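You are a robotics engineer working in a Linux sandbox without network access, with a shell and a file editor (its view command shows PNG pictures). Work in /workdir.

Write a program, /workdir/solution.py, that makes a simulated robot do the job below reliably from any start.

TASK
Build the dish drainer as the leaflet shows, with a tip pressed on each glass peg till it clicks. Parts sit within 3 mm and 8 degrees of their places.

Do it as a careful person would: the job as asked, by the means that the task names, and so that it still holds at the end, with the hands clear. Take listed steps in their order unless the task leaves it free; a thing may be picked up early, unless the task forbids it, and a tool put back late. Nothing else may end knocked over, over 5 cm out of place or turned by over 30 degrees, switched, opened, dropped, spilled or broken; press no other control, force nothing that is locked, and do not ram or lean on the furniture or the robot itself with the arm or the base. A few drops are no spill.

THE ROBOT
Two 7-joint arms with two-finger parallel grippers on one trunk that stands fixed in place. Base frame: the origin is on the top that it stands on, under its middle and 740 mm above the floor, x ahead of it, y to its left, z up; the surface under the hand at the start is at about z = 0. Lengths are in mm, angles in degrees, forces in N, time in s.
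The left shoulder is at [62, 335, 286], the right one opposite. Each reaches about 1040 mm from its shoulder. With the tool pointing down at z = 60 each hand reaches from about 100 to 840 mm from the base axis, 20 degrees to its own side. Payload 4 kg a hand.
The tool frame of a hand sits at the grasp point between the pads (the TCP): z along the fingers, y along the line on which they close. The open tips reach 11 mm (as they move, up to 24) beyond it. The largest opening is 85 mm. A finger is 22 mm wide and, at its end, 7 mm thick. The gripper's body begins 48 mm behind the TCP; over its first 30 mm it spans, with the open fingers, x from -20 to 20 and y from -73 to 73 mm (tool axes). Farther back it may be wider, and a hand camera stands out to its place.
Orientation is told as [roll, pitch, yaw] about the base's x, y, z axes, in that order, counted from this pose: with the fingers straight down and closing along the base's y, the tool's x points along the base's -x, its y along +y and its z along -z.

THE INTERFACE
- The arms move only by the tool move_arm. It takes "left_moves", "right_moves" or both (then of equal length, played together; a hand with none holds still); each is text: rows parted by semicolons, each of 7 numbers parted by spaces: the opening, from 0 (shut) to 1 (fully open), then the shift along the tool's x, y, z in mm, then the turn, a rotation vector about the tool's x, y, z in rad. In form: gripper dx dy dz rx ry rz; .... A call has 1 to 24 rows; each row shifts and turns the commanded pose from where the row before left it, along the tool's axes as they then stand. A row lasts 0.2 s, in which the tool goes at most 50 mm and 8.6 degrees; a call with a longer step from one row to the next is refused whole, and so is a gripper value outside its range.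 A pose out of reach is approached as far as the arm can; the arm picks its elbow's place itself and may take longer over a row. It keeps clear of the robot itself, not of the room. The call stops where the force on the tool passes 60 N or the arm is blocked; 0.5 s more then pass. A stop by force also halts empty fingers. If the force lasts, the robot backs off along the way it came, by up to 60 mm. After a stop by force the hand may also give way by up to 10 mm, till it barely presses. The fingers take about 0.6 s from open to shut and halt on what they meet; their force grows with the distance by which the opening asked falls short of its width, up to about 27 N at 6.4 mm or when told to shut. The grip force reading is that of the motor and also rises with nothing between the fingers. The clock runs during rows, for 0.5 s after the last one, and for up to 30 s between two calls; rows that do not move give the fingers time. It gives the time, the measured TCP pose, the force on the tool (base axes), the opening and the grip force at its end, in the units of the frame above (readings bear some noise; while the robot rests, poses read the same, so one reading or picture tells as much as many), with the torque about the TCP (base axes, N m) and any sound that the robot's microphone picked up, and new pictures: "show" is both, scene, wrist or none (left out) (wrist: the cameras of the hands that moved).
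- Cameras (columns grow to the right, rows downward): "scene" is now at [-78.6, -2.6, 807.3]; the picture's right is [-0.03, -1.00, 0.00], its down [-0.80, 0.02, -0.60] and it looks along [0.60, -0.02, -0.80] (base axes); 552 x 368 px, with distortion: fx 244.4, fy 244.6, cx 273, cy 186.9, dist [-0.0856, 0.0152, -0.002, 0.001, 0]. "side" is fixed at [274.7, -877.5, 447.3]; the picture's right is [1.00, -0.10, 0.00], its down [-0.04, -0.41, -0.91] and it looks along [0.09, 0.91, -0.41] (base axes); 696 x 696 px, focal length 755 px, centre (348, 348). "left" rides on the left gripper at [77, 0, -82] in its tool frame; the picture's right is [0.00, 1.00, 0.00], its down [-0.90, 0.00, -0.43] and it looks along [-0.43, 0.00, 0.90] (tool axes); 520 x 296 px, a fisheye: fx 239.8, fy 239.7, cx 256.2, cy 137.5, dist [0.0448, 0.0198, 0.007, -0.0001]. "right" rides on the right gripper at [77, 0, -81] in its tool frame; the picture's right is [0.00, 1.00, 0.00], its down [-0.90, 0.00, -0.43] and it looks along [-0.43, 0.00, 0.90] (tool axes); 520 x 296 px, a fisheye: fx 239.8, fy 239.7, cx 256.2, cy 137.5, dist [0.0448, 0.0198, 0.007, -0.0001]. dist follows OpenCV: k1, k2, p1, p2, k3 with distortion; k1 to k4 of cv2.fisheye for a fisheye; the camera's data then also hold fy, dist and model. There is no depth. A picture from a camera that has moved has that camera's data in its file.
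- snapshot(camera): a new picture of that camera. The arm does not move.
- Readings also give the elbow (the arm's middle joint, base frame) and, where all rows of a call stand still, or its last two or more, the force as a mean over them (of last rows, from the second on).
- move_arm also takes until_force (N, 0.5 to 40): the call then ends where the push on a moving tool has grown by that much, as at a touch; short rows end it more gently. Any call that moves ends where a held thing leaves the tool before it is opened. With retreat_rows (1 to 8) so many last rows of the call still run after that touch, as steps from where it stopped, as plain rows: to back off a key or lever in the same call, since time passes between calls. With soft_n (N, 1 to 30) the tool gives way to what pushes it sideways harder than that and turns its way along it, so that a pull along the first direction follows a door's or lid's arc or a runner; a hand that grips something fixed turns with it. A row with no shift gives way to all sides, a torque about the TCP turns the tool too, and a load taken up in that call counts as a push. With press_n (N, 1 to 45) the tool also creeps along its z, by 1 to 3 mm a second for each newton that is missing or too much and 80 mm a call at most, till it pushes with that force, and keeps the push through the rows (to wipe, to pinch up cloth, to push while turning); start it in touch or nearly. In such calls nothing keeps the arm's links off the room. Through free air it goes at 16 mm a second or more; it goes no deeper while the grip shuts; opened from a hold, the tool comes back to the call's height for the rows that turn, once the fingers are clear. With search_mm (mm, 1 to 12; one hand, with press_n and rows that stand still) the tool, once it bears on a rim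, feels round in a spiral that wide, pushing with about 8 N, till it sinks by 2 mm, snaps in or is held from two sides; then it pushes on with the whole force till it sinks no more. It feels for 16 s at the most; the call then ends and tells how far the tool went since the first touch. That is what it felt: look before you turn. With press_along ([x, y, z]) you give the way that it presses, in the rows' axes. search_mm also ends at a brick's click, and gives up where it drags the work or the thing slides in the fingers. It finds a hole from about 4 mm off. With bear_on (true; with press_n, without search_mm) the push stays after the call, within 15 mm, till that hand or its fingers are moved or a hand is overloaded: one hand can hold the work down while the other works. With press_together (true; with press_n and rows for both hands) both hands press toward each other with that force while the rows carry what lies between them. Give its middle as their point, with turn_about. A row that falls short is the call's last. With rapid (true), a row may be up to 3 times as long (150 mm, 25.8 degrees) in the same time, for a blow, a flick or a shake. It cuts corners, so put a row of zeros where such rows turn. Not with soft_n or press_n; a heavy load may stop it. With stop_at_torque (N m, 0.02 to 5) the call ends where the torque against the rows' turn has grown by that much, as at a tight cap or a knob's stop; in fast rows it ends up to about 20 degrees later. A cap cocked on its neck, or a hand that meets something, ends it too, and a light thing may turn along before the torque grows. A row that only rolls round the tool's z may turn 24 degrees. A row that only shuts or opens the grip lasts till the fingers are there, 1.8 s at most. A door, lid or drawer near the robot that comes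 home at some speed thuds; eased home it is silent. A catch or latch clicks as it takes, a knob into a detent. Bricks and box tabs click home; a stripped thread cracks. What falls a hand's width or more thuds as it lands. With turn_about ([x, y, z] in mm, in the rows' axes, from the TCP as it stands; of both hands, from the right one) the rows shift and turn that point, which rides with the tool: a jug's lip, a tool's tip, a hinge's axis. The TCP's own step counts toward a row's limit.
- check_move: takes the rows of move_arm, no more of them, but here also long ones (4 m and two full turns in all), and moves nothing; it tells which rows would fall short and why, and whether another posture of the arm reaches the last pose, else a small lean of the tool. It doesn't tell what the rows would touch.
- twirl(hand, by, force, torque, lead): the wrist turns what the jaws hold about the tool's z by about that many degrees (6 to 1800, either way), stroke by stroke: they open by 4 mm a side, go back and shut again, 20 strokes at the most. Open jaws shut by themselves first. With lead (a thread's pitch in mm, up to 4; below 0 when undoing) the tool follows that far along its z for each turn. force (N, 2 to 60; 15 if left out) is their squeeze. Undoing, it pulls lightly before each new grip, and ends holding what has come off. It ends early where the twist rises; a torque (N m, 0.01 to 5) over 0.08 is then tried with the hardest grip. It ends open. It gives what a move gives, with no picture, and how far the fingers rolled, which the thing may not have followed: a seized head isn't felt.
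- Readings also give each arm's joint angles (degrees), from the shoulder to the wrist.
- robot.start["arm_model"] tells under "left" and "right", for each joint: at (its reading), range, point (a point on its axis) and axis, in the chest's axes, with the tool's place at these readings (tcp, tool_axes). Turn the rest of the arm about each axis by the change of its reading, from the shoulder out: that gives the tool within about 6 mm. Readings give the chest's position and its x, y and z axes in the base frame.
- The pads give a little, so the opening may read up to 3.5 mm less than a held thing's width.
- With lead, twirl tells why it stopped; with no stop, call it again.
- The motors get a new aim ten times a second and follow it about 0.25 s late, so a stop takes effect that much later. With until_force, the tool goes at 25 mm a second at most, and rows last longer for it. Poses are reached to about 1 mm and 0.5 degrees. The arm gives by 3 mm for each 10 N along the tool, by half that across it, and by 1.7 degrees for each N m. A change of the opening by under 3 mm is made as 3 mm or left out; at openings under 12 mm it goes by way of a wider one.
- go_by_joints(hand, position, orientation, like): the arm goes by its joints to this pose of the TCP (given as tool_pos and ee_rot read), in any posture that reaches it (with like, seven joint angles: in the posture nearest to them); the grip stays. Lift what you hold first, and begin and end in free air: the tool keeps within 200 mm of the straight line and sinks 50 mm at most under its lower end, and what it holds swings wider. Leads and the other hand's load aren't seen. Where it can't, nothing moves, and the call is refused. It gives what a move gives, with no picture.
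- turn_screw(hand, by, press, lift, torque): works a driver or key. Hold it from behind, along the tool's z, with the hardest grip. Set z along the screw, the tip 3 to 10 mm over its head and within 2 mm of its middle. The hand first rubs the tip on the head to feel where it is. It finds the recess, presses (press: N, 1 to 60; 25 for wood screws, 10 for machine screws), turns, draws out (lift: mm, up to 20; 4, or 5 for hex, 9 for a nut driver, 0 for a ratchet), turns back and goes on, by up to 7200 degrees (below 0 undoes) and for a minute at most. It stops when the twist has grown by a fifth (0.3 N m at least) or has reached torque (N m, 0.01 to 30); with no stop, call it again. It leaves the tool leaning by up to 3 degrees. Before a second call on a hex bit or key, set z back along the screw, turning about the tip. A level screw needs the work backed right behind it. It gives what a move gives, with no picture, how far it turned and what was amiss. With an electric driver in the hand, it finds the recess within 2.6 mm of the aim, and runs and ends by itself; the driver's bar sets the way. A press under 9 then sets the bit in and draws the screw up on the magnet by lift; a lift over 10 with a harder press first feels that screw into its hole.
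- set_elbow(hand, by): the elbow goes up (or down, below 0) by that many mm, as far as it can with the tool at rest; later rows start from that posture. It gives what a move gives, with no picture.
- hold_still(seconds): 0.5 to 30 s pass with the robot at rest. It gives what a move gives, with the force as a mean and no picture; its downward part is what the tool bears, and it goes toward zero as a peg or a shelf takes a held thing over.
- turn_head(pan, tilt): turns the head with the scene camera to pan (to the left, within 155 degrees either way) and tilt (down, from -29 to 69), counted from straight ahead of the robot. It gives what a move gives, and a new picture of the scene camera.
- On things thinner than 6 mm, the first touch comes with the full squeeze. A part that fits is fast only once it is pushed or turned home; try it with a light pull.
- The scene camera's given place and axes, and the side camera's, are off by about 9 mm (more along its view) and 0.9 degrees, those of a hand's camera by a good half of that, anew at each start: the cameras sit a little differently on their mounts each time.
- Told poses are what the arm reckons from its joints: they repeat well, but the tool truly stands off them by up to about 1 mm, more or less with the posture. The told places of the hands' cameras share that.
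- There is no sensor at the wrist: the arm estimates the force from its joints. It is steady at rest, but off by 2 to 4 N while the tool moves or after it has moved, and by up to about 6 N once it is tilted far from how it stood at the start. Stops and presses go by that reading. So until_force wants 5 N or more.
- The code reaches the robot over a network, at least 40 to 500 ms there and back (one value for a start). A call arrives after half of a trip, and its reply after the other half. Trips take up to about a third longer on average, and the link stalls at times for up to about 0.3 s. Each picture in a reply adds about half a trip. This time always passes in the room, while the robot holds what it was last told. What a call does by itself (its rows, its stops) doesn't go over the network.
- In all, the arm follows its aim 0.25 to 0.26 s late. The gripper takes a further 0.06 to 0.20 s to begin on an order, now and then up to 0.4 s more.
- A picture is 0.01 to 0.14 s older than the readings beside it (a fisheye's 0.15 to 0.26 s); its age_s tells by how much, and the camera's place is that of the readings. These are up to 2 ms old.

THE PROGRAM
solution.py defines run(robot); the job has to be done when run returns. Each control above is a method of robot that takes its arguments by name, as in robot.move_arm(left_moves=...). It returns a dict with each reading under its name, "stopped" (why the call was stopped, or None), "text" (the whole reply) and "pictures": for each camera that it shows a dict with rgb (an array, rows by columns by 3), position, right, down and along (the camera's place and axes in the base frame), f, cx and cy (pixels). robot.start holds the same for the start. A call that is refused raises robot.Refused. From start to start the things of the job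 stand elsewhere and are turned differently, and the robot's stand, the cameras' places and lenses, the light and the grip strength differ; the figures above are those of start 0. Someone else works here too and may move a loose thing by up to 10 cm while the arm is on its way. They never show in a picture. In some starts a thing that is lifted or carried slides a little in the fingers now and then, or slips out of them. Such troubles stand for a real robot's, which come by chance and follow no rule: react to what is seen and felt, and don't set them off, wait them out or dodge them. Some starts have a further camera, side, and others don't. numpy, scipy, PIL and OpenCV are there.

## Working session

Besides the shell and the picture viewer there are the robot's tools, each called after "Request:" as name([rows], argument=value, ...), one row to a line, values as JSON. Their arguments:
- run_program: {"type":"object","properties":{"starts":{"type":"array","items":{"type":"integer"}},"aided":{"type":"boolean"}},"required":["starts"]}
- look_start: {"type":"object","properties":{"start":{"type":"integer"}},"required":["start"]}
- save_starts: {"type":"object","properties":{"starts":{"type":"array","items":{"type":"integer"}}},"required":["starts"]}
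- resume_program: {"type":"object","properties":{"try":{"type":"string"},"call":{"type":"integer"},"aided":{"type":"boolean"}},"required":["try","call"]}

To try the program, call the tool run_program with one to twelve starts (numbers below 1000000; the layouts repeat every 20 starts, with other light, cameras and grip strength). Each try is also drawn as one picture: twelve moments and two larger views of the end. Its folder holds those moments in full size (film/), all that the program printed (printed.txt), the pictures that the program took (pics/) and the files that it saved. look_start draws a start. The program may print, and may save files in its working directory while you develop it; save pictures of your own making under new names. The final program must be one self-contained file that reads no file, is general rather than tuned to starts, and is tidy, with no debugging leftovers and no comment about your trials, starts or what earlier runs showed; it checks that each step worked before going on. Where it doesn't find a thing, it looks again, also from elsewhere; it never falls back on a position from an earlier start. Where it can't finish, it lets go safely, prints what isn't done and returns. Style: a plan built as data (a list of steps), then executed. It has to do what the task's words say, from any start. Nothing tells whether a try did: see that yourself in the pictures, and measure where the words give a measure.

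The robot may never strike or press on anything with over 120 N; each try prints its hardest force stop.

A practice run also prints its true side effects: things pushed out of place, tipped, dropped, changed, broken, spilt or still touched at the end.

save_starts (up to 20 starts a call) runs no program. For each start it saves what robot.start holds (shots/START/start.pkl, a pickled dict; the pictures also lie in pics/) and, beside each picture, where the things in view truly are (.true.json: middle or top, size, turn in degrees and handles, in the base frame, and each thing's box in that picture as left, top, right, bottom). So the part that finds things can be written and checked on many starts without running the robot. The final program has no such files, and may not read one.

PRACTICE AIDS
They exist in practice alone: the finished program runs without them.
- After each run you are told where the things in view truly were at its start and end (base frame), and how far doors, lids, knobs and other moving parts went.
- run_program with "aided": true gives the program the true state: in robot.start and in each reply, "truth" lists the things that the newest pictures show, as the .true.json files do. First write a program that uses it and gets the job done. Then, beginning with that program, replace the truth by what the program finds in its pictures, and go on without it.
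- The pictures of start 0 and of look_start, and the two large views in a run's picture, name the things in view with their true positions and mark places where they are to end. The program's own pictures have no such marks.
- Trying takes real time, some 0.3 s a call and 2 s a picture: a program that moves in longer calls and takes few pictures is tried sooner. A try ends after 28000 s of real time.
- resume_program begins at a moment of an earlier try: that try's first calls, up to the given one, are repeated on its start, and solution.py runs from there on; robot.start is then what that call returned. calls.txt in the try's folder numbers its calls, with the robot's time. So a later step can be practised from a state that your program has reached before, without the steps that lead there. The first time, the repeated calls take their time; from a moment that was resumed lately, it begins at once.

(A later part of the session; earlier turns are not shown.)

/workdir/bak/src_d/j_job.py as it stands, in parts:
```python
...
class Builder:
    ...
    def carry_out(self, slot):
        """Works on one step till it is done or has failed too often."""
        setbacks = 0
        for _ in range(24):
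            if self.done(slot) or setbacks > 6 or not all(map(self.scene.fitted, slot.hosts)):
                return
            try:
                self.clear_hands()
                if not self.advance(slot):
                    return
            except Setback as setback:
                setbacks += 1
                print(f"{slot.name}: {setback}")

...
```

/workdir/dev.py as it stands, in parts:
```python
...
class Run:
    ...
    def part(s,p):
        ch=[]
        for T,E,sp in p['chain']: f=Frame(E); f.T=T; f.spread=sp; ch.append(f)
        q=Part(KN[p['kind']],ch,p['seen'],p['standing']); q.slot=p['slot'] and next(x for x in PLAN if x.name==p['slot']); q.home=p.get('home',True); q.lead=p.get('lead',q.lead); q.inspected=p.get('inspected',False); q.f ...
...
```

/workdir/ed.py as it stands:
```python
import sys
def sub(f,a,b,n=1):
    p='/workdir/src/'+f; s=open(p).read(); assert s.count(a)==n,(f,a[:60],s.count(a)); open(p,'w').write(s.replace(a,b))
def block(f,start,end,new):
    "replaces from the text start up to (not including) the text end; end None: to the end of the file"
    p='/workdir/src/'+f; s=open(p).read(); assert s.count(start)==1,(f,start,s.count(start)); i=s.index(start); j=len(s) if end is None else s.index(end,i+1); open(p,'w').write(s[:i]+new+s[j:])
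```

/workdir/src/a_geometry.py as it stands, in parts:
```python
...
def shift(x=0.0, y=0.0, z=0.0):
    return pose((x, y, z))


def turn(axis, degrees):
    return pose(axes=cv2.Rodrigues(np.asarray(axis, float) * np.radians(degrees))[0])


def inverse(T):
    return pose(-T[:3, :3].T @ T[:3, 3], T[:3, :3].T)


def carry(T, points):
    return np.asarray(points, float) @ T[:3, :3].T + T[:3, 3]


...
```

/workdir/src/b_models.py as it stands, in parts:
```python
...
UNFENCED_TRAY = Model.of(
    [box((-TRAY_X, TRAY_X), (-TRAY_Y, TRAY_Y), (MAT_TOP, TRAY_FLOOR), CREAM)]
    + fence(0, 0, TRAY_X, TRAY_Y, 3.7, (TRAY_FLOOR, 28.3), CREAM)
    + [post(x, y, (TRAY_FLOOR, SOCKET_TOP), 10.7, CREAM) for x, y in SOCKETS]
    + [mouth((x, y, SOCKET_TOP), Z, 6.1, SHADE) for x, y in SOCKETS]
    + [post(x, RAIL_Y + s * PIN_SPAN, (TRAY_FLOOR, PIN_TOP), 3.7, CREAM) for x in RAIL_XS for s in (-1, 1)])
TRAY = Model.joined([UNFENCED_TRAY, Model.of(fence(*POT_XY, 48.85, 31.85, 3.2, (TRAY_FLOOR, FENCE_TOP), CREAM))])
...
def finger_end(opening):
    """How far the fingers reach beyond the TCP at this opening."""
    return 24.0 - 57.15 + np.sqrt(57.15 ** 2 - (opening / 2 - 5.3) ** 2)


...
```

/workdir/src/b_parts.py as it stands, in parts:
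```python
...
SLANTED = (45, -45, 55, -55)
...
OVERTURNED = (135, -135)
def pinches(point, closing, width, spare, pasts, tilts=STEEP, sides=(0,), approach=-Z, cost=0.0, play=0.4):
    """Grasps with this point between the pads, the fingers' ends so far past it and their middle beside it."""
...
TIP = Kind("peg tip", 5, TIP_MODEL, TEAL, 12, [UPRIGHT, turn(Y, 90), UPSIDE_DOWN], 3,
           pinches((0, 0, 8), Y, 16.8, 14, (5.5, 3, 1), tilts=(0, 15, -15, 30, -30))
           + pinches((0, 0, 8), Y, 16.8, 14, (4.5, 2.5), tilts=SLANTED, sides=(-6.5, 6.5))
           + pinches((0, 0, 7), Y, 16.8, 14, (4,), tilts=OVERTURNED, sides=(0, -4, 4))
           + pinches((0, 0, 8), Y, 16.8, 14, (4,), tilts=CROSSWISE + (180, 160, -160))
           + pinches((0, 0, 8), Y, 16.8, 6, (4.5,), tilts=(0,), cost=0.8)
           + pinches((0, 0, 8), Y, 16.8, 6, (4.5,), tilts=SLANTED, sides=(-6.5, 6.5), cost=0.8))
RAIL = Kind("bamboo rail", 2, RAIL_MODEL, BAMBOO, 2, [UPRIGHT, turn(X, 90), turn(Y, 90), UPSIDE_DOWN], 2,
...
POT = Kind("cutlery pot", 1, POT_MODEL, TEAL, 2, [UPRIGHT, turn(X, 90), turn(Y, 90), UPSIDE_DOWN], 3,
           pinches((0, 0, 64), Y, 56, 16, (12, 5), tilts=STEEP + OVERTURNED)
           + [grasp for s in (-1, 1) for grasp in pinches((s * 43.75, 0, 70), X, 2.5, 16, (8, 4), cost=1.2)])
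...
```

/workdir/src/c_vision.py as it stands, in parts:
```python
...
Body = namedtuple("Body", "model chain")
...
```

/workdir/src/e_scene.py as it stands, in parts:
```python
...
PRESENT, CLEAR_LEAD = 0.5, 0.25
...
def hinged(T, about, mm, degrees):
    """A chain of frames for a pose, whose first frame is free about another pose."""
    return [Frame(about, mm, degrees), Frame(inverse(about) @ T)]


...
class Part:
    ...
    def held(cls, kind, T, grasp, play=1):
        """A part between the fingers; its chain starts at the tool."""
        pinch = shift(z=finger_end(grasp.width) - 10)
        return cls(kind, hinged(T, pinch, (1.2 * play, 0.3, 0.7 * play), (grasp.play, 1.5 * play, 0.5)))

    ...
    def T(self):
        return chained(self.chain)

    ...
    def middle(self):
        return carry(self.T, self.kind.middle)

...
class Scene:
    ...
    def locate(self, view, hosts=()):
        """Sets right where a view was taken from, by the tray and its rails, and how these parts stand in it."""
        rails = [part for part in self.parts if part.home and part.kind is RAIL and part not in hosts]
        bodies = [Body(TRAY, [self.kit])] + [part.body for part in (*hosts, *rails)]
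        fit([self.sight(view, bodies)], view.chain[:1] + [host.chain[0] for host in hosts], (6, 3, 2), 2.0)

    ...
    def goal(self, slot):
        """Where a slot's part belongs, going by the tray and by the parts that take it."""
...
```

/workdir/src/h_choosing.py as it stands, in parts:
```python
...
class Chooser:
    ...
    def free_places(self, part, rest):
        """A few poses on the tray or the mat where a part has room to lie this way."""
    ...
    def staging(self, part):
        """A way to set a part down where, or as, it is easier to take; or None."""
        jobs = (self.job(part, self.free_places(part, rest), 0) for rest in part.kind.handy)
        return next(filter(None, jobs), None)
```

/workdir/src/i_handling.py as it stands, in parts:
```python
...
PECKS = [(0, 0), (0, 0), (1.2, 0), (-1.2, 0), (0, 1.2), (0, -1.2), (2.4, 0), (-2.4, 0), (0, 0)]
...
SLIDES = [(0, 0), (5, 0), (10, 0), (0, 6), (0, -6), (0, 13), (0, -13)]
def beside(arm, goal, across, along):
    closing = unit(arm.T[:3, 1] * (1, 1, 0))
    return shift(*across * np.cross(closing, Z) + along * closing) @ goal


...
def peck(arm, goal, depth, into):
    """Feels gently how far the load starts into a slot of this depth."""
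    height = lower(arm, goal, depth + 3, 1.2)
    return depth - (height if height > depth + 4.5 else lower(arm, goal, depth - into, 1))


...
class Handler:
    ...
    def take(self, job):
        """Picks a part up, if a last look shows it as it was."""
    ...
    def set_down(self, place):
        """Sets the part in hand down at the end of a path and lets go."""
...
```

```bash
cd /workdir && cat src/h_choosing.py src/i_handling.py src/j_job.py
```

```text
# ---------------------------------------------------------------- choosing a hand and a grasp

Job = namedtuple("Job", "part grasp pick place cost returned", defaults=(False,))
STANDOFF, LIFT, HOVER, RETREAT = 45.0, 40.0, 14.0, 40.0


def workable(T):
    """Whether the fingers point downward enough and close on a level line."""
    return T[2, 2] < -0.45 and abs(T[2, 1]) < 0.25


def takings(part, grasp):
    return [Option([(backed(T, STANDOFF), grasp.opening), (T, grasp.opening), (T, grasp.width),
                    (raised(T, LIFT), grasp.width)], 0)
            for T in (part.T @ symmetry @ grasp.T for symmetry in part.kind.symmetries) if workable(T)]


def puttings(kind, goals, depth, tool, grasp):
    """The ways to the goals for a part that is held with the tool at this pose in its frame."""
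    return [Option([(raised(T, depth + HOVER), grasp.width), (T, grasp.width), (T, grasp.opening),
                    (backed(T, RETREAT), grasp.opening)], 0)
            for T in (goal @ symmetry @ tool for goal in goals for symmetry in kind.symmetries) if workable(T)]


class Chooser:
    def __init__(self, rig, scene, mover):
        self.rig, self.scene, self.mover = rig, scene, mover

    def missed(self, T):
        """Whether a grasp like this one has failed lately."""
        return any(np.linalg.norm(T[:3, 3] - miss[:3, 3]) < 8 and T[:3, 2] @ miss[:3, 2] > 0.98
                   and abs(T[:3, 1] @ miss[:3, 1]) > 0.93 for miss in self.scene.misses[-3:])

    def job(self, part, goals, depth, steep=False):
        """The cheapest way to take a part, if need be from nearly over its top, and bring it to one of the goals."""
        best, solids = None, self.scene.obstacles(without=[part])
        for grasp in (grasp for grasp in part.kind.grasps if not steep or grasp.T[2, 2] < -0.85):
            if best and grasp.cost > best.grasp.cost + 0.25 * best.cost - 0.2:
                break
            takes, puts = takings(part, grasp), puttings(part.kind, goals, depth, grasp.T, grasp)
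            takes = puts and roomy([take for take in takes if not self.missed(take.path[1][0])], solids)
            puts = takes and roomy(puts, solids)
            for arm in self.rig.arms if puts else ():
                pick = self.mover.reach(arm, takes, arm.joints)
                place = pick and self.mover.reach(arm, puts, pick.joints[-1])
                if place:
                    cost = grasp.cost + pick.cost + place.cost + self.mover.changeover(arm)
                    if best is None or cost < best.cost:
                        best = Job(part, grasp, pick, place, cost)
        return best

    def putting(self, arm, goals, depth):
        """The cheapest way to bring what an arm already holds to one of the goals, or None."""
        puts = puttings(arm.load.kind, goals, depth, inverse(arm.load.T), arm.job.grasp)
        return self.mover.reach(arm, roomy(puts, self.scene.obstacles()), arm.joints)

    def free_places(self, part, rest):
        """A few poses on the tray or the mat where a part has room to lie this way."""
        kit, solids, places = self.scene.kit.T, self.scene.obstacles(without=[part]), []
        spots = level_grid((-150, 70), (-378, 380), 0, 30).reshape(-1, 3)
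        outline = thinned(carry(rest, part.kind.hull) * (1, 1, 0), 4)
        outline = np.vstack([outline + (x, y, 0) for x in (-14, -7, 0, 7, 14) for y in (-14, -7, 0, 7, 14)])
        outline, height = thinned(outline, 2.5), -carry(rest, part.kind.hull)[:, 2].min()
        for spot in sorted(spots, key=lambda spot: np.linalg.norm(spot - (-30, RAIL_Y, 0))):
            for yaw in (0, 90):
                T = kit @ shift(*spot) @ turn(Z, yaw)
                ground = ground_under(carry(T, outline), solids)
                if np.ptp(ground) < 1.5 and ground.max() < TRAY_FLOOR + 2 and np.linalg.norm(T[:2, 3] - part.middle[:2]) > 25:
                    T[2, 3] = ground.mean() + height
                    places += [T @ rest, T @ turn(Z, 180) @ rest]
            if len(places) >= 8:
                break
        return places[::4] if part.kind.round and abs(rest[2, 2]) > 0.9 else places

    def staging(self, part):
        """A way to set a part down where, or as, it is easier to take; or None."""
        jobs = (self.job(part, self.free_places(part, rest), 0) for rest in part.kind.handy)
        return next(filter(None, jobs), None)
# ---------------------------------------------------------------- taking, fitting and releasing

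TOUCH = 7
# Spots round its aim, across and along the fingers' closing line, at which a part is tried in turn.
PECKS = [(0, 0), (0, 0), (1.2, 0), (-1.2, 0), (0, 1.2), (0, -1.2), (2.4, 0), (-2.4, 0), (0, 0)]
# How a part may have slid in the fingers: mm downward, and mm by which its far end has swung.
SLIDES = [(0, 0), (5, 0), (10, 0), (0, 6), (0, -6), (0, 13), (0, -13)]


def beside(arm, goal, across, along):
    closing = unit(arm.T[:3, 1] * (1, 1, 0))
    return shift(*across * np.cross(closing, Z) + along * closing) @ goal


def poised(arm, goal, height):
    """The tool's pose that holds its load so high over a goal. A slight tilt is left as it is."""
    now = arm.aim @ arm.load.T
    T = arm.load.kind.nearest(goal, now) @ shift(z=height)
    if gap_between(now, T)[1] < min(0.7, 55 / arm.load.kind.size):
        T[:3, :3] = now[:3, :3]
    return T @ inverse(arm.load.T)


def height_over(arm, goal):
    return carry(inverse(goal) @ arm.T, arm.load.T[:3, 3])[2]


def lower(arm, goal, height, step, force=TOUCH):
    """Lowers the load toward a height over its goal till it bears. Returns the height that it gets to."""
    arm.glide(poised(arm, goal, height), step=step, until_force=force)
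    arm.check_load()
    return height_over(arm, goal)


def peck(arm, goal, depth, into):
    """Feels gently how far the load starts into a slot of this depth."""
    height = lower(arm, goal, depth + 3, 1.2)
    return depth - (height if height > depth + 4.5 else lower(arm, goal, depth - into, 1))


def hook(arm, goal, depth, into):
    """Dips one corner of the pot into its fence, draws it into the fence's corner and rights it there.
    Returns how far it then is in."""
    def tool(aside, height, lean):
        corner = POT.hull.min(0)
        T = goal @ shift(*corner + (aside, aside, height)) @ turn(X, 6 * lean) @ turn(Y, -4 * lean) @ shift(*-corner)
        return POT.nearest(T, arm.aim @ arm.load.T) @ inverse(arm.load.T)

    arm.glide(tool(3, depth + 4, 1), step=4)
    if not arm.glide(tool(3, depth - 3.5, 1), step=1.5, until_force=TOUCH):
        arm.glide(tool(-1.5, depth - 3.5, 1), tool(-1.5, depth - 3.5, 0.5), tool(-1.5, depth - 3.5, 0), step=1.5)
        arm.glide(tool(-1, depth - into - 2, 0), step=1, until_force=TOUCH)
    arm.check_load()
    return depth - height_over(arm, goal)


def lift(arm, goal, height):
    """Takes the load straight up to a height over its goal."""
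    arm.glide(raised(arm.aim, max(height - height_over(arm, goal), 0) + slack(arm)), step=4)
    arm.check_load()


def slack(arm):
    """How far the arm has given under its push."""
    return 0.3 * max(arm.push - 2, 0)


def press(arm, seat, limit):
    """Pushes the tool down toward a pose till a click, in stages aimed anew, since the arm gives sideways."""
    for _ in range(14):
        if arm.clicked or arm.push > limit or arm.T[2, 3] < seat[2, 3] - 5:
            return
        arm.glide(pose([*seat[:2, 3], arm.aim[2, 3] - 2], arm.aim[:3, :3]), step=1)
        arm.check_load()


class Handler:
    def __init__(self, rig, scene, mover):
        self.rig, self.scene, self.mover = rig, scene, mover

    def take(self, job):
        """Picks a part up, if a last look shows it as it was."""
        arm, kind, grasp, planned = job.pick.arm, job.part.kind, job.grasp, job.part.T
        self.mover.set_fingers(arm, grasp.opening)
        self.mover.go(job.pick)
        self.scene.update(arm.look(), job.part)
        part = next((part for part in self.scene.loose(kind) if part.lies_at(planned, 6, 12)), None)
        if part is None or self.scene.lost_near is not None and np.linalg.norm(self.scene.lost_near - part.middle) < 150:
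            self.scene.misses.append(job.pick.path[1][0])
            raise Setback(f"things are not as they were last seen round the {kind.name}")
        T = kind.nearest(part.T, planned) @ inverse(planned) @ job.pick.path[1][0]
        stopped = arm.glide(backed(T, 14), until_force=9) or arm.glide(T, step=2, until_force=9)
        if not stopped:
            arm.grip(0)
        if stopped or not -4.5 < arm.opening - grasp.width < 2:
            arm.grip(grasp.opening)
            arm.glide(backed(T, STANDOFF), step=10)
            self.scene.misses.append(T)
            part.lead, part.inspected = 0, False
            raise Setback(f"the fingers missed the {kind.name}")
        self.scene.parts.remove(part)
        arm.load = Part.held(kind, from_twist(twist_of(inverse(arm.T) @ T) * (1, 0, 1, 0, 1, 0)) @ inverse(grasp.T), grasp)
        arm.job, arm.held_width, arm.clicked = job._replace(part=part), arm.opening, False
        self.mover.expect(arm, arm.glide(raised(arm.aim, LIFT), step=8))

    def align(self, arm, hosts=()):
        """Sets right, by one picture, where the tool, its load and the parts that are to take the load are.
        Returns the share of the load's edges that the picture confirms."""
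        view, load = arm.look(), arm.load
        arm.check_load()
        self.scene.locate(view, hosts)
        arm.adopt(view)

        def try_out(part, reaches):
            view.robot[-1] = Body(part.kind.model, view.chain[:1] + part.chain)
            return agreement(fit([self.scene.sight(view, view.robot[-1:])], part.chain[:1], reaches, 2.0), 1.2), part

        before = load.T
        best = try_out(load, (6, 3, 2))
        if best[0] < 0.55:
            pinch, down = shift(z=finger_end(arm.opening) - 10), arm.T[2, :3] * (-1, 0, -1)
            slid = [shift(*mm * down) @ pinch @ turn(Y, 110 * swing / load.kind.size) @ inverse(pinch) @ before
                    for mm, swing in SLIDES]
            other = max((try_out(Part.held(load.kind, T, arm.job.grasp, 4), (8, 5, 3, 2)) for T in slid),
                        key=lambda tried: tried[0])
            best = other if other[0] > max(best[0] + 0.15, 0.55) else best
        arm.load = best[1]
        return best[0]

    def gauge(self, arm, slot):
        """Touches the load on the rim of its slot. That tells what a picture cannot: how far from the camera it is."""
        goal = self.scene.goal(slot)
        sunk = peck(arm, beside(arm, goal, 0, 3.5), slot.depth, 9)
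        if sunk > 7.5:
            raise Setback(f"the {slot.kind.name} did not touch where it should")
        sight = arm.load.T[:3, 3] - arm.mount.T[:3, 3]
        arm.load = Part.held(slot.kind, shift(*sight * sunk / (arm.T[2, :3] @ sight)) @ arm.load.T, arm.job.grasp, 0.6)
        lift(arm, goal, slot.depth + 5)

    def bring_in(self, arm, slot):
        """Starts the load into its slot and, unless it is a push fit, lowers it to its seat. Returns that seat."""
        hosts = [self.scene.fitted(name) for name in slot.hosts]
        self.align(arm, hosts)
        lower(arm, self.scene.goal(slot), slot.depth + 7, 2)
        for attempt, offset in enumerate(PECKS):
            self.align(arm, hosts)
            if attempt == (0 if slot.clicks else 1):
                self.gauge(arm, slot)
                self.align(arm, hosts)
            goal = beside(arm, self.scene.goal(slot), *offset)
            if peck(arm, goal, slot.depth, 6) > 2 and (slot.clicks or self.sink(arm, goal, hosts)):
                return goal
            lift(arm, goal, slot.depth + 5)
        raise Setback(f"the {slot.kind.name} does not go in")

    def sink(self, arm, goal, hosts):
        """Lowers a load that has entered its slot on to its seat."""
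        for force in (9, 12):
            if lower(arm, goal, -6, 1.5, force) > SEATED - 1:
                self.align(arm, hosts)
            if height_over(arm, goal) < SEATED:
                return True
        return False

    def insert(self, place, slot):
        """Fits the part in hand into its slot and lets go. Returns the part."""
        arm = place.arm
        self.mover.go(place)
        goal = self.bring_in(arm, slot)
        if slot.clicks:
            press(arm, poised(arm, goal, 0), 26)
            if not arm.clicked and (self.align(arm) < 0.5 or height_over(arm, goal) < -SEATED
                                    or not Part(slot.kind, [Frame(arm.T @ arm.load.T)]).lies_at(goal, slot.depth, 12)):
                raise Setback(f"the {slot.kind.name} has not taken")
        part = Part.in_slot(slot, self.scene.goal(slot) @ shift(z=0 if arm.clicked else max(height_over(arm, goal), 0)))
        part.fast = arm.clicked or not slot.clicks
        self.let_go(arm, part)
        return part

    def let_go(self, arm, part):
        """Takes the push off, opens and backs away from what is now this part of the scene."""
        arm.glide(raised(arm.aim, slack(arm)), step=2)
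        self.scene.parts.append(part)
        arm.load = None
        arm.grip(arm.job.grasp.opening)
        self.mover.expect(arm, arm.glide(backed(arm.aim, RETREAT), step=12))

    def press_home(self, part):
        """Presses a tip that sits on its peg home with the ends of shut fingers. Returns the arm that did."""
        top = (0, 0, part.kind.hull[:, 2].max() + finger_end(0))
        poses = [pose(carry(self.scene.goal(part.slot), top), (turn(Z, yaw) @ HAND_DOWN)[:3, :3]) for yaw in range(0, 360, 30)]
        options = roomy([Option([(raised(T, 35), 0), (T, 0)], 0) for T in poses], self.scene.obstacles(without=[part]), -1)
        reach = next(iter(self.mover.reaches(options)), None)
        if reach is None:
            raise Setback(f"no hand gets at {part.slot.name}")
        arm = reach.arm
        self.mover.set_fingers(arm, 0)
        self.mover.go(reach)
        view, arm.clicked = arm.look(), False
        self.scene.locate(view, [self.scene.fitted(name) for name in part.slot.hosts])
        arm.adopt(view)
        seat = pose(carry(self.scene.goal(part.slot), top), arm.aim[:3, :3])
        arm.glide(raised(seat, 14), seat, step=(4, 1), until_force=TOUCH)
        press(arm, seat, 28)
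        part.fast = arm.clicked or arm.push > 24 and abs(arm.T[2, 3] - seat[2, 3]) < 1.5
        self.mover.expect(arm, arm.glide(raised(seat, RETREAT), step=12))
        return arm

    def set_down(self, place):
        """Sets the part in hand down at the end of a path and lets go."""
        arm, kind = place.arm, place.arm.load.kind
        goal = place.path[1][0] @ arm.load.T
        self.mover.go(place)
        self.align(arm)
        T = goal @ inverse(arm.load.T)
        arm.glide(raised(T, 8), raised(T, -10), step=(3, 1), until_force=6)
        arm.check_load()
        self.let_go(arm, Part.lying(kind, goal))

    def put_back(self, place, stand):
        """Returns the part in hand to a vacant stand."""
        self.mover.go(place)
        self.bring_in(place.arm, Slot("stand", stand.kind, inverse(self.scene.kit.T) @ stand.T, STAND_DEPTH))
        self.let_go(place.arm, stand)

    def abandon(self, arm):
        """Lowers the part in hand on to whatever is under it and lets go."""
        arm.glide(raised(arm.aim, -400), step=3, until_force=TOUCH)
        part = Part.lying(arm.load.kind, arm.T @ arm.load.T)
        self.let_go(arm, part)
        self.scene.forget(part)
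# ---------------------------------------------------------------- carrying out the plan


class Builder:
    def __init__(self, robot):
        self.rig = Rig(robot)
        self.scene = Scene(self.rig)
        self.mover = Mover(self.rig, self.scene)
        self.lookout, self.chooser, self.handler = (
            helper(self.rig, self.scene, self.mover) for helper in (Lookout, Chooser, Handler))

    def done(self, slot):
        part = self.scene.fitted(slot.name)
        return part is not None and part.home

    def undone(self):
        return [slot for slot in PLAN if not self.done(slot)]

    def carry_out(self, slot):
        """Works on one step till it is done or has failed too often."""
        setbacks = 0
        for _ in range(40):
            if self.done(slot) or setbacks > 7 or not all(map(self.scene.fitted, slot.hosts)):
                return
            try:
                self.clear_hands()
                if not self.advance(slot):
                    return
            except Setback as setback:
                setbacks += 1
                print(f"{slot.name}: {setback}")

    def advance(self, slot):
        """Does the next thing that a step needs. False if there is nothing left to try."""
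        scene, fitted = self.scene, self.scene.fitted(slot.name)
        if fitted:
            self.secure(fitted)
            return True
        goal = scene.goal(slot)
        self.lookout.glance()
        if scene.missing() and (scene.lost_near is not None or not scene.loose(slot.kind)):
            self.lookout.search(goal[:3, 3] if scene.lost_near is None else scene.lost_near)
            return bool(scene.loose(slot.kind) or scene.fitted(slot.name))
        scene.lost_near = None
        parts = sorted(scene.loose(slot.kind), key=lambda part: np.linalg.norm(part.middle - goal[:3, 3]))
        for part in parts:
            if part.lead < CLEAR_LEAD and not part.inspected:
                self.lookout.inspect(part)
                return True
            job = self.chooser.job(part, [goal], slot.depth, steep=slot.clicks)
            if job:
                self.handler.take(job)
                self.check(self.handler.insert(job.place, slot), job.place.arm)
                return True
        for job in filter(None, map(self.chooser.staging, parts)):
            self.handler.take(job)
            self.handler.set_down(job.place)
            return True
        scene.misses = []
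        for part in parts:
            part.lead, part.inspected = 0, False
        raise Setback(f"no hand gets at a {slot.kind.name}")

    def secure(self, part):
        """Sees to a part that is in its slot but not known to be home."""
        if part.slot.clicks:
            self.check(part, self.handler.press_home(part))
        else:
            part.fast = True
            self.lookout.verify(part, [])

    def check(self, part, arm):
        view = arm.look()
        self.scene.locate(view)
        self.lookout.verify(part, [view])

    def review(self):
        """Looks whether all that was fitted still sits in its place."""
        try:
            self.clear_hands()
            views = self.lookout.overview()
            for part in [part for part in self.scene.parts if part.home]:
                self.lookout.verify(part, views)
        except Setback as setback:
            print(setback)

    def clear_hands(self):
        """Puts down what a hand still holds after a setback, or notes where it was lost."""
        for arm in self.rig.arms:
            try:
                arm.check_load()
                if arm.load:
                    self.put_away(arm)
            except Slipped:
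                self.scene.lost_near, arm.load = arm.T[:3, 3] * (1, 1, 0.2), None

    def put_away(self, arm):
        kind, picked = arm.load.kind, arm.job.part
        for stand in self.scene.vacant(self.scene.stocked([kind]))[-1:]:
            place = self.chooser.putting(arm, [stand.T], STAND_DEPTH)
            if place and not arm.job.returned:
                arm.job = arm.job._replace(returned=True)
                return self.handler.put_back(place, stand)
        goals = [goal for rest in kind.handy or kind.rests for goal in self.chooser.free_places(picked, rest)]
        place = self.chooser.putting(arm, goals + [picked.T] * (not picked.standing), 10)
        return self.handler.set_down(place) if place else self.handler.abandon(arm)

    def finish(self):
        """Empties the hands and takes them clear."""
        for action in [self.clear_hands] * 3 + [lambda arm=arm: self.mover.park(arm) for arm in self.rig.arms]:
            try:
                action()
            except Setback as setback:
                print(setback)


def run(robot):
    builder = Builder(robot)
    try:
        builder.lookout.prepare()
        for _ in range(3):
            for slot in builder.undone():
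                builder.carry_out(slot)
            builder.review()
            if not builder.undone():
                break
    except Setback as setback:
        print(setback)
    builder.finish()
    undone = [slot.name for slot in builder.undone()]
    print("Not done: " + ", ".join(undone) if undone else "The dish drainer is built.")
```

```bash
cd /workdir && cat src/z_dev.py dev.py exp/part1.py exp/res.py
```

```text
# ======== development hooks
import pickle as _pk, time as _tm, os as _os
np.set_printoptions(suppress=True, linewidth=200, precision=2)
cv2.setNumThreads(1)
_LOG = dict(slot=None, views=[], n=0, t0=_tm.time(), rig=None, scene=None)
def six(T): v=twist_of(T); return np.r_[v[:3],np.degrees(v[3:])].round(2)
def desc(p):
    T=p.T; return f"{p.kind.name.split()[-1]}{p.middle.round(1).tolist()} tilt{np.degrees(np.arccos(T[2,2].clip(-1,1))):.0f} yaw{np.degrees(np.arctan2(T[1,1],T[0,1]))-90:.0f} d{p.seen_from:.0f} L{p.lead:.2f}"
def say(*a):
    r=_LOG['rig']; print(f"[{r.reading['time']:.0f}s c{_LOG['n']} r{_tm.time()-_LOG['t0']:.0f} p{_tm.process_time():.0f}]",*a,file=open('log.txt','a'))
def _wrap(cls,name):
    def deco(f):
        old=getattr(cls,name)
        setattr(cls,name,lambda *a,**k: f(old,*a,**k))
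    return deco
@_wrap(Rig,'__init__')
def _(old,s,robot): old(s,robot); _LOG['rig']=s; _pk.dump({k:v for k,v in robot.start.items() if k!='pictures'},open('start.pkl','wb'))
@_wrap(Scene,'__init__')
def _(old,s,rig): old(s,rig); _LOG['scene']=s
@_wrap(Rig,'call')
def _(old,s,c,**k):
    old(s,c,**k); _LOG['n']+=1
    with open('replies.txt','a') as f: f.write(f"--- {_LOG['n']} {c} { {a:(b if len(str(b))<60 else str(b)[:60]+'..') for a,b in k.items()} }\n{s.reading['text']}\n")
    r=s.reading; extra=[l for l in r['text'].split('\n') if l and not l.startswith(('left joints allow','right joints allow','left_','right_','time','chest','head pan','truth','picture'))]
    for arm in s.arms:
        sl=_LOG['slot']
        if sl and arm.load and c=='move_arm' and f'{arm.name}_moves' in k and 'show' not in k:
            P=arm.T@arm.load.T; G=_LOG['scene'].goal(sl); d=six(inverse(G)@sl.kind.nearest(P,G))
            say('    mv',len(k[f'{arm.name}_moves'].split(';')),{a:b for a,b in k.items() if 'moves' not in a},'foot',d.round(1),'F',np.round(arm.read('contact_force'),1),'w',arm.opening,*[e.split('; the commanded')[0].replace('the force on the tool changed by as much as was asked','F')[:170] for e in extra]); return
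    if r['stopped'] or any('sound' in e for e in extra): say('    !',c,*[e[:170] for e in extra])
def _pstate(p): return dict(kind=p.kind.name,chain=[(f.T.copy(),f.expected.copy(),f.spread.copy()) for f in p.chain],seen=p.seen_from,standing=p.standing,slot=p.slot.name if p.slot else None,home=p.home,lead=p.lead,inspected=p.inspected,fast=p.fast)
@_wrap(Arm,'look')
def _(old,s):
    v=old(s); sc=_LOG['scene']; r=s.rig.reading; i=len(_LOG['views']); v.number=i; _LOG['views'].append(1)
    _os.makedirs('views',exist_ok=True)
    _pk.dump(dict(cam=s.name,pic=r['pictures'].get(s.name),reading={k:x for k,x in r.items() if k!='pictures'},error={a.name:a.error for a in s.rig.arms},mount=s.mount.T.copy(),mount0=s.mount.expected,mounts={a.name:a.mount and a.mount.T.copy() for a in s.rig.arms},asked={a.name:a.asked for a in s.rig.arms},held=s.held_width,
        kit=sc.kit.T.copy(),parts=[_pstate(p) for p in sc.parts],load=_pstate(s.load) if s.load else None,grasp=tuple(s.job.grasp) if s.job else None,clutter=sc.clutter,call=_LOG['n']),open(f'views/{i}.pkl','wb'))
    return v
@_wrap(Scene,'update')
def _(old,s,view,*a,**k):
    before=list(s.parts); t=_tm.time(); r=old(s,view,*a,**k)
    gone=[p for p in before if p not in s.parts]; new=[p for p in s.parts if p not in before]
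    if gone or new or a: say(f"  view {getattr(view,'number','-')} ({_tm.time()-t:.1f}s)",*['-'+desc(p)+';' for p in gone],*['+'+desc(p)+';' for p in new])
    return r
@_wrap(Lookout,'fit_camera')
def _(old,s,arm,views,first):
    r=old(s,arm,views,first); say('camera',arm.name,r,six(inverse(arm.mount.expected)@arm.mount.T),'kit',six(s.scene.kit.T),'err',six(arm.error)); return r
@_wrap(Lookout,'search')
def _(old,s,*a,**k):
    r=old(s,*a,**k); say('search done; missing',[k.name for k in s.scene.missing()]); return r
@_wrap(Chooser,'job')
def _(old,s,part,goals,depth,*a,**k):
    t=_tm.time(); j=old(s,part,goals,depth,*a,**k)
    f=lambda T:f"tilt{np.degrees(np.arccos(-T[2,2].clip(-1,1))):.0f} cam{np.degrees(np.arctan2(T[1,0],T[0,0])):.0f}"
    say(f'job {_tm.time()-t:.1f}s',desc(part),j and f"{j.pick.arm.name} g{[g is j.grasp for g in part.kind.grasps].index(True)} cost{j.cost:.2f} pick {f(j.pick.path[1][0])} place {f(j.place.path[1][0])}"); return j
@_wrap(Handler,'take')
def _(old,s,job):
    old(s,job); a=job.pick.arm; say('  taken w',a.held_width,'load',six(job.grasp.T@a.load.T).round(1))
@_wrap(Handler,'align')
def _(old,s,arm,*a,**k):
    e0=arm.T; l0=arm.load.T; r=old(s,arm,*a,**k); L=arm.load; m=carry(arm.T@L.T,L.kind.middle)
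    tr=[np.array(t['centre'])-m for t in s.rig.reading.get('truth') or [] if t['name']==L.kind.name]; tr=[d for d in tr if np.linalg.norm(d)<25]
    say('  align',len(_LOG['views'])-1,'load',six(arm.load.T@inverse(l0)).round(1),'tool',six(inverse(e0)@arm.T)[:3].round(1),f'ok {r:.2f}',*[f'TRUE{(d@arm.T[:3,:3]).round(1)}' for d in tr]); return r
@_wrap(Handler,'gauge')
def _(old,s,arm,slot):
    l0=arm.load.T; old(s,arm,slot); say('  gauge',six(arm.load.T@inverse(l0))[:3].round(1))
@_wrap(Scene,'forget')
def _(old,s,part): say('  FORGET',desc(part)); return old(s,part)
@_wrap(Rig,'head_view')
def _(old,s,*a):
    v=old(s,*a); _os.makedirs('views',exist_ok=True); _pk.dump(dict(pic=s.reading['pictures']['scene'],reading={k:x for k,x in s.reading.items() if k!='pictures'}),open(f"views/head{_LOG['n']}.pk",'wb')); return v
@_wrap(Handler,'insert')
def _(old,s,job,slot):
    _LOG['slot']=slot
    try: return old(s,job,slot)
    finally: _LOG['slot']=None
@_wrap(Handler,'press_home')
def _(old,s,part): say('  PRESS_HOME'); return old(s,part)
@_wrap(Handler,'set_down')
def _(old,s,place): say('  SET_DOWN',place.path[1][0][:3,3].round()); return old(s,place)
@_wrap(Scene,'misfit')
def _(old,s,part,views):
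    r=old(s,part,views); say('  misfit',part.slot.name,[v.number for v in views],r and np.round(r,1),r and round(agreement(s.refine(part,views,(2,)),1.2),2)); return r
@_wrap(Builder,'review')
def _(old,s): say('===== REVIEW'); return old(s)
class _TimeUp(BaseException): pass
@_wrap(Builder,'advance')
def _(old,s,slot):
    if s.rig.reading['time']>_LOG.get('limit',2200): raise _TimeUp()
    return old(s,slot)
_START=int(_os.getcwd().split('start')[-1]) if 'start' in _os.getcwd() else -1
_run=run
def run(robot):
    try: _run(robot)
    except _TimeUp: print('TIME UP')
    except Exception:
        import traceback; say(traceback.format_exc()); raise
@_wrap(Builder,'carry_out')
def _(old,s,slot): say('=====',slot.name); return old(s,slot)
_print=print
def print(*a,**k):
    if 'file' in k: return _print(*a,**k)
    say('PRINT',*a); _print(*a,**k)
import pickle,sys,glob,time,json
for f in sorted(glob.glob('/workdir/src/[a-y]_*.py')): exec(compile(open(f).read(),f,'exec'))
np.set_printoptions(suppress=True,linewidth=200,precision=2)
def six(T): v=twist_of(T); return np.r_[v[:3],np.degrees(v[3:])].round(2)
def draw(groups,s=2,flip=True):
    v=groups[0].view; im=cv2.resize(v.rgb[:,:,::-1],None,fx=s,fy=s,interpolation=cv2.INTER_CUBIC)
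    for e in groups:
        if e.view is not v: continue
        for p,ok in zip(v.pixels(e.points()),e.confirmed()):
            x,y=((p+.5)*s-.5).round().astype(int); im[max(y,0):y+2,max(x,0):x+2]=(0,255,0) if ok else (0,0,255)
    return np.ascontiguousarray(im[::-1,::-1]) if flip and v.fisheye else im
def montage(ims,cols,name='v/m.png'):
    H=max(i.shape[0] for i in ims);W=max(i.shape[1] for i in ims)
    ims=[np.pad(i,((0,H-i.shape[0]),(0,W-i.shape[1]),(0,0))) for i in ims]
    while len(ims)%cols: ims.append(ims[0]*0)
    cv2.imwrite(name,np.vstack([np.hstack(ims[i:i+cols]) for i in range(0,len(ims),cols)]))
def byview(groups):
    d={}
    for e in groups: d.setdefault(id(e.view),[]).append(e)
    return list(d.values())
class FR:
    class Refused(Exception): pass
def fake(s):
    r=FR(); r.start=pickle.load(open(f'shots/{s}/start.pkl','rb')); return Rig(r)
def truth(s):
    return list({(t['name'],tuple(t['centre'])):t for f in glob.glob(f'shots/{s}/pics/*.true.json') for t in json.load(open(f))['things']}.values())
def paint(view,bodies,s=2,flip=True):
    im=cv2.resize(view.rgb[:,:,::-1],None,fx=s,fy=s,interpolation=cv2.INTER_CUBIC); eye=view.T[:3,3]
    for b in bodies:
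        m=b.model.at(chained(b.chain)); P=m.outline(eye,.6/s/view.focal[0]*2)[0]
        P=P[m.cast(eye,unit(P-eye))[0]>np.linalg.norm(P-eye,axis=1)-.5]; px=view.pixels(P); px=((px[view.inside(px,0)]+.5)*s-.5).round().astype(int)
        im[px[:,1],px[:,0]]=(255,0,255)
    return np.ascontiguousarray(im[::-1,::-1]) if flip and view.fisheye else im
def desc(p):
    T=p.T; return f"{p.kind.name.split()[-1]}{p.middle.round(1).tolist()} tilt{np.degrees(np.arccos(T[2,2].clip(-1,1))):.0f} yaw{np.degrees(np.arctan2(T[1,1],T[0,1]))-90:.0f} d{p.seen_from:.0f} L{p.lead:.2f}"
KN={k.name:k for k in KINDS}
class Run:
    """replays the saved views of a run"""
    def __init__(s,run):
        s.run=run if '/' in run else 'runs/'+run; r=FR(); r.start=pickle.load(open(s.run+'/start.pkl','rb')); s.rig=Rig(r); s.scene=Scene(s.rig); s.truth=r.start.get('truth')
        s.n=len(glob.glob(s.run+'/views/*.pkl')); s.mover=Mover(s.rig,s.scene); s.lookout=Lookout(s.rig,s.scene,s.mover)
        s.rig.call=lambda *a,**k:None
    def raw(s,i): return pickle.load(open(f'{s.run}/views/{i}.pkl','rb'))
    def part(s,p):
        ch=[]
        for T,E,sp in p['chain']: f=Frame(E); f.T=T; f.spread=sp; ch.append(f)
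        q=Part(KN[p['kind']],ch,p['seen'],p['standing']); q.slot=p['slot'] and next(x for x in PLAN if x.name==p['slot']); q.home=p.get('home',True); q.lead=p.get('lead',q.lead); q.inspected=p.get('inspected',False); q.fast=p.get('fast',True); return q
    def view(s,i,state=True):
        d=s.raw(i); s.rig.reading=dict(d['reading'],pictures={d['cam']:d['pic']}); arm=[a for a in s.rig.arms if a.name==d['cam']][0]; s.arm=arm; s.d=d
        if state:
            for a in s.rig.arms: a.error=d['error'][a.name]; a.load=None
            arm.mount=Frame(d['mount']); s.scene.kit=Frame(d['kit']); s.scene.parts=[s.part(p) for p in d['parts']]; s.scene.clutter=d['clutter']
            arm.load=s.part(d['load']) if d['load'] else None; arm.job=d['grasp'] and Job(None,Grasp(*d['grasp']),None,None,0); arm.held_width=d.get('held') or arm.opening
        v=arm.look(); v.number=i; return v
    def calibrated(s):
        try: kit,mounts,errors=pickle.load(open(s.run+'/cal.pkl','rb'))
        except FileNotFoundError:
            s.scene.kit=Frame(s.raw(0)['kit'])
            for k,arm in enumerate(s.rig.arms):
                vs=[s.view(i,False) for i in range(4*k,4*k+4)]; assert s.lookout.fit_camera(arm,vs,k==0)
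            kit,mounts,errors=s.scene.kit.T,[a.mount.T for a in s.rig.arms],[a.error for a in s.rig.arms]; pickle.dump((kit,mounts,errors),open(s.run+'/cal.pkl','wb'))
        s.scene.kit=Frame(kit); s.scene.parts=s.scene.stocked()
        for a,m,e in zip(s.rig.arms,mounts,errors): a.mount=Frame(m); a.error=e
        return s
def tdesc(T): return ' '.join(f"{t['name'].split()[-1]}{[int(x) for x in t['centre']]}y{t['yaw']:.0f}t{t['tilt']}" for t in T if t['name'] not in('plate hoop','glass peg','pot divider'))
def around(v,im,point,s,r=(80,60)):
    x,y=((v.size-1-v.pixels(point))*s).astype(int); rx,ry=r[0]*s,r[1]*s; im=np.pad(im,((ry,ry),(rx,rx),(0,0))); x=np.clip(x,0,v.size[0]*s); y=np.clip(y,0,v.size[1]*s); return im[y:y+2*ry,x:x+2*rx]
def near(R,kind,p): return min((q for q in R.scene.parts if q.kind is kind),key=lambda q:np.linalg.norm(q.middle-p))
_LOG['limit']=780
_ALL=list(PLAN)
_A=[s for s in _ALL if s.kind not in (PEG,TIP)]; _B=[s for s in _ALL if s.kind in (PEG,TIP)]
Builder.undone=lambda self:[s for s in (_A if _START in (21,22,25,28,27) else _B) if not self.done(s)]
def restore(robot,run,i):
    import pickle,glob
    base='/workdir/runs/'+run; now=robot.start; first=pickle.load(open(base+'/start.pkl','rb'))
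    robot.start=dict(first,**now); rig=Rig(robot); sc=Scene(rig); d=pickle.load(open(f'{base}/views/{i}.pkl','rb'))
    KN={k.name:k for k in KINDS}
    def part(p):
        ch=[]
        for T,E,sp in p['chain']: f=Frame(E); f.T=T; f.spread=sp; ch.append(f)
        q=Part(KN[p['kind']],ch,p['seen'],p['standing']); q.slot=p['slot'] and next(x for x in PLAN if x.name==p['slot']); q.home=p.get('home',True); q.lead=p.get('lead',q.lead); q.inspected=p.get('inspected',False); q.fast=p.get('fast',True); return q
    mounts=d.get('mounts')
    if not mounts:
        mounts={}
        for k in range(8,len(glob.glob(base+'/views/*'))): e=pickle.load(open(f'{base}/views/{k}.pkl','rb')); mounts[e['cam']]=e['mount']
    for a in rig.arms:
        a.error=d['error'][a.name]; a.mount=Frame(mounts[a.name])
        if a.name==d['cam']:
            arm=a
            if d['load']: a.load=part(d['load']); a.job=Job(None,Grasp(*d['grasp']),None,None,0); a.held_width=d.get('held') or a.opening; a.asked=0
    sc.kit=Frame(d['kit']); sc.parts=[part(p) for p in d['parts']]; sc.clutter=d['clutter']
    return rig,sc,arm
SL={s.name:s for s in PLAN}
```

```bash
cd /workdir && cp -r src bak/src_f && cat > /tmp/e1.py <<'EOF'
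from ed import *
sub('e_scene.py','bodies = [Body(TRAY, [self.kit])] + [part.body for part in (*hosts, *rails)]','bodies = [Body(UNFENCED_TRAY, [self.kit])] + [part.body for part in (*hosts, *rails)]')
EOF
PYTHONPATH=. python3 /tmp/e1.py; grep -n "def sight" -A8 src/e_scene.py; cat exp/e8.py | head -60
```

```text
153:    def sight(self, view, bodies):
154-        """These bodies in a view, with all else that it shows."""
155-        others = [Body(model, [self.kit]) for model in (TRAY, BOARD, TABLE, ROOM)] + [Body(TRUNK, [])]
156-        others += [part.body for part in self.parts] + view.robot
157-        return Sight(view, bodies, [other for other in others if not any(
158-            other.model is body.model and other.chain[-1:] == body.chain[-1:] for body in bodies)])
159-
160-    def refine(self, part, views, reaches=(5, 3, 2)):
161-        return fit([self.sight(view, [part.body]) for view in views], part.chain[:1], reaches, 2.0)
def run(robot):
    rig,sc,arm=restore(robot,'012_start28',55); mv=Mover(rig,sc); h=Handler(rig,sc,mv); slot=SL['pot']; _LOG['slot']=slot
    for off in [(0,0),(1.3,1.3),(-1.3,1.3),(1.3,-1.3),(-1.3,-1.3),(0,2),(2,0),(0,-2),(-2,0)]:
        h.align(arm); g=beside(arm,sc.goal(slot),*off); say('OFFSET',off)
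        r=hook(arm,g,slot.depth,6); say('IN',r, r>2 and h.sink(arm,g,[])); h.align(arm)
        lift(arm,g,slot.depth+6)
```

```bash
cd /workdir && cat > /tmp/e2.py <<'EOF'
from ed import *
sub('e_scene.py','''        return cls(kind, hinged(T, pinch, (1.2 * play, 0.3, 0.7 * play), (grasp.play, 1.5 * play, 0.5)))''',
'''        swing = 1.5 * (min(play, 1) if kind is TIP else play)
        return cls(kind, hinged(T, pinch, (1.2 * play, 0.3, 0.7 * play), (grasp.play, swing, 0.5)))''')
sub('i_handling.py','''        if best[0] < 0.55:
            pinch, down = shift(z=finger_end(arm.opening) - 10), arm.T[2, :3] * (-1, 0, -1)
            slid = [shift(*mm * down) @ pinch @ turn(Y, 110 * swing / load.kind.size) @ inverse(pinch) @ before
                    for mm, swing in SLIDES]''','''        if best[0] < (0.3 if load.kind is TIP else PRESENT):
            pinch, down = shift(z=finger_end(arm.opening) - 10), arm.T[2, :3] * (-1, 0, -1)
            slid = [shift(*mm * down) @ pinch @ turn(Y, 110 * swing / load.kind.size) @ inverse(pinch) @ before
                    for mm, swing in SLIDES if not (swing and load.kind is TIP)]''')
sub('i_handling.py','''        for attempt, offset in enumerate(PECKS):''','''        start = hook if slot.kind is POT else peck
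        for attempt, (across, along) in enumerate(PECKS):''')
sub('i_handling.py','''            goal = beside(arm, self.scene.goal(slot), *offset)
            if peck(arm, goal, slot.depth, 6) > 2 and''','''            goal = beside(arm, self.scene.goal(slot), across + TIP_LEAD * slot.clicks, along)
            if start(arm, goal, slot.depth, 6) > 2 and''')
sub('i_handling.py','''# How a part may have slid''','''# A tip between the fingers looks this much farther from the camera than it is.
TIP_LEAD = 1.0
# How a part may have slid''')
sub('b_parts.py','''           + pinches((0, 0, 8), Y, 16.8, 14, (4.5, 2.5), tilts=SLANTED, sides=(-6.5, 6.5))
           + pinches((0, 0, 7), Y, 16.8, 14, (4,), tilts=OVERTURNED, sides=(0, -4, 4))
''','''           + pinches((0, 0, 12.5), Y, 16.8, 14, (2,), tilts=SLANTED, sides=(-2.9, 2.9))
           + pinches((0, 0, 5), Y, 16.8, 14, (2,), tilts=OVERTURNED, sides=(-4.5, 4.5))
''')
sub('b_parts.py','''           + pinches((0, 0, 8), Y, 16.8, 6, (4.5,), tilts=SLANTED, sides=(-6.5, 6.5), cost=0.8))''','''           + pinches((0, 0, 12.5), Y, 16.8, 6, (2,), tilts=SLANTED, sides=(-2.9, 2.9), cost=0.8))''')
block('h_choosing.py','    def staging(self, part):',None,'''    def staging(self, parts):
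        """A way to set one of the parts down as, or else where, it is easier to take; or None."""
        for rest, part in itertools.product(parts[0].kind.handy, parts):
            moved_before = any(np.linalg.norm(part.middle[:2] - spot) < 20 for spot in self.staged)
            if rest[2, 2] - part.T[2, 2] > (0.5 if moved_before else -0.5):
                job = self.job(part, self.free_places(part, rest), 0)
                if job:
                    self.staged.append(carry(job.place.path[1][0] @ inverse(job.grasp.T), part.kind.middle)[:2])
                    return job
        return None
''')
sub('h_choosing.py','''        self.rig, self.scene, self.mover = rig, scene, mover
''','''        self.rig, self.scene, self.mover = rig, scene, mover
        self.staged = []
''')
sub('j_job.py','''        for job in filter(None, map(self.chooser.staging, parts)):
            self.handler.take(job)
            self.handler.set_down(job.place)
            return True
        scene.misses = []
''','''        job = parts and self.chooser.staging(parts)
        if job:
            self.handler.take(job)
            self.handler.set_down(job.place)
            return True
        scene.misses, self.chooser.staged, scene.clutter = [], [], scene.clutter[:0]
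''')
sub('j_job.py','for _ in range(40):','for _ in range(24):')
EOF
PYTHONPATH=. python3 /tmp/e2.py; grep -n "no free way" -B12 -A6 runs/012_start36/log.txt | cut -c1-220 | head -60
```

```text
175-[553s c268 r1269 p105]     mv 10 {'until_force': 7} foot [-1.7  1.2  4.6 -0.3  0.1 -0. ] F [-1.6 -1.4  5.1] w 16.7
176-[554s c269 r1273 p105]     mv 3 {} foot [-0.7  0.1  3.9 -0.3  0.1 -0. ] F [-1.7 -0.9  7.2] w 16.7
177-[555s c270 r1277 p105]     mv 3 {} foot [-0.7  0.5  3.  -0.3  0.  -0. ] F [-1.6 -1.5  8.8] w 16.7
178-[556s c271 r1282 p105]     mv 3 {} foot [-1.   0.4  2.5 -0.3  0.  -0. ] F [-1.1 -1.3 11.9] w 16.7
179-[558s c272 r1286 p105]     mv 3 {} foot [-0.9  0.7 -1.3 -0.3  0.1 -0. ] F [-1.  -2.1  8.2] w 16.7 heard: snap
180-[558s c273 r1289 p105]     mv 1 {} foot [-1.4  0.8 -1.3 -0.2  0.1 -0. ] F [-0.8 -2.   5.2] w 16.7
181-[563s c276 r1300 p106]   misfit tip 3 [57] [-1.2  1.4] 1.0
182-[563s c276 r1300 p106] ===== tip 4
183-[564s c277 r1305 p106] job 0.0s tip[179.8, -148.7, 9.7] tilt180 yaw-0 d187 L0.41 None
184-[564s c277 r1306 p107] job 1.4s tip[158.4, -318.9, 9.9] tilt0 yaw0 d220 L0.33 left g6 cost1.42 pick tilt15 cam0 place tilt15 cam30
185-[573s c280 r1321 p110]   view 58 (3.1s)
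186-[583s c284 r1336 p111]   taken w 14.1 load [ 0.2  0.   0.2  0.  -0.2  0. ]
187:[583s c284 r1336 p111] PRINT tip 4: the left arm has no free way to its goal
188-[583s c284 r1337 p111]   SET_DOWN [ 164. -319.   28.]
189:[583s c284 r1337 p112] PRINT tip 4: the left arm has no free way to its goal
190-[583s c284 r1338 p112]   SET_DOWN [ 164. -319.   28.]
191:[583s c284 r1338 p112] PRINT tip 4: the left arm has no free way to its goal
192-[583s c284 r1339 p113]   SET_DOWN [ 164. -319.   28.]
193:[583s c284 r1340 p113] PRINT tip 4: the left arm has no free way to its goal
194-[583s c284 r1341 p114]   SET_DOWN [ 164. -319.   28.]
195:[583s c284 r1341 p114] PRINT tip 4: the left arm has no free way to its goal
196-[583s c284 r1342 p115]   SET_DOWN [ 164. -319.   28.]
197:[583s c284 r1342 p115] PRINT tip 4: the left arm has no free way to its goal
198-[583s c284 r1342 p115]   SET_DOWN [ 164. -319.   28.]
199:[583s c284 r1342 p115] PRINT tip 4: the left arm has no free way to its goal
200-[583s c284 r1343 p116]   SET_DOWN [ 164. -319.   28.]
201:[583s c284 r1343 p116] PRINT tip 4: the left arm has no free way to its goal
202-[583s c284 r1343 p116] ===== tip 5
203-[583s c284 r1343 p116]   SET_DOWN [ 164. -319.   28.]
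204:[583s c284 r1344 p116] PRINT tip 5: the left arm has no free way to its goal
205-[583s c284 r1344 p117]   SET_DOWN [ 164. -319.   28.]
206:[583s c284 r1344 p117] PRINT tip 5: the left arm has no free way to its goal
207-[583s c284 r1345 p117]   SET_DOWN [ 164. -319.   28.]
208:[583s c284 r1345 p118] PRINT tip 5: the left arm has no free way to its goal
209-[583s c284 r1346 p118]   SET_DOWN [ 164. -319.   28.]
210:[583s c284 r1346 p118] PRINT tip 5: the left arm has no free way to its goal
211-[583s c284 r1346 p119]   SET_DOWN [ 164. -319.   28.]
212:[583s c284 r1347 p119] PRINT tip 5: the left arm has no free way to its goal
213-[583s c284 r1347 p120]   SET_DOWN [ 164. -319.   28.]
214:[583s c284 r1347 p120] PRINT tip 5: the left arm has no free way to its goal
215-[583s c284 r1348 p120]   SET_DOWN [ 164. -319.   28.]
216:[583s c284 r1348 p121] PRINT tip 5: the left arm has no free way to its goal
217-[583s c284 r1349 p121]   SET_DOWN [ 164. -319.   28.]
218:[583s c284 r1350 p121] PRINT tip 5: the left arm has no free way to its goal
219-[583s c284 r1350 p121] ===== REVIEW
220-[583s c284 r1351 p122]   SET_DOWN [ 164. -319.   28.]
221:[583s c284 r1352 p122] PRINT the left arm has no free way to its goal
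222-[583s c284 r1352 p122] ===== tip 4
223-[583s c284 r1353 p123]   SET_DOWN [ 164. -319.   28.]
224:[583s c284 r1354 p123] PRINT tip 4: the left arm has no free way to its goal
225-[583s c284 r1355 p123]   SET_DOWN [ 164. -319.   28.]
226:[583s c284 r1355 p124] PRINT tip 4: the left arm has no free way to its goal
227-[583s c284 r1356 p124]   SET_DOWN [ 164. -319.   28.]
228:[583s c284 r1356 p124] PRINT tip 4: the left arm has no free way to its goal
229-[583s c284 r1357 p125]   SET_DOWN [ 164. -319.   28.]
230:[583s c284 r1357 p125] PRINT tip 4: the left arm has no free way to its goal
231-[583s c284 r1358 p125]   SET_DOWN [ 164. -319.   28.]
232:[583s c284 r1358 p126] PRINT tip 4: the left arm has no free way to its goal
233-[583s c284 r1358 p126]   SET_DOWN [ 164. -319.   28.]
234:[583s c284 r1359 p126] PRINT tip 4: the left arm has no free way to its goal
```

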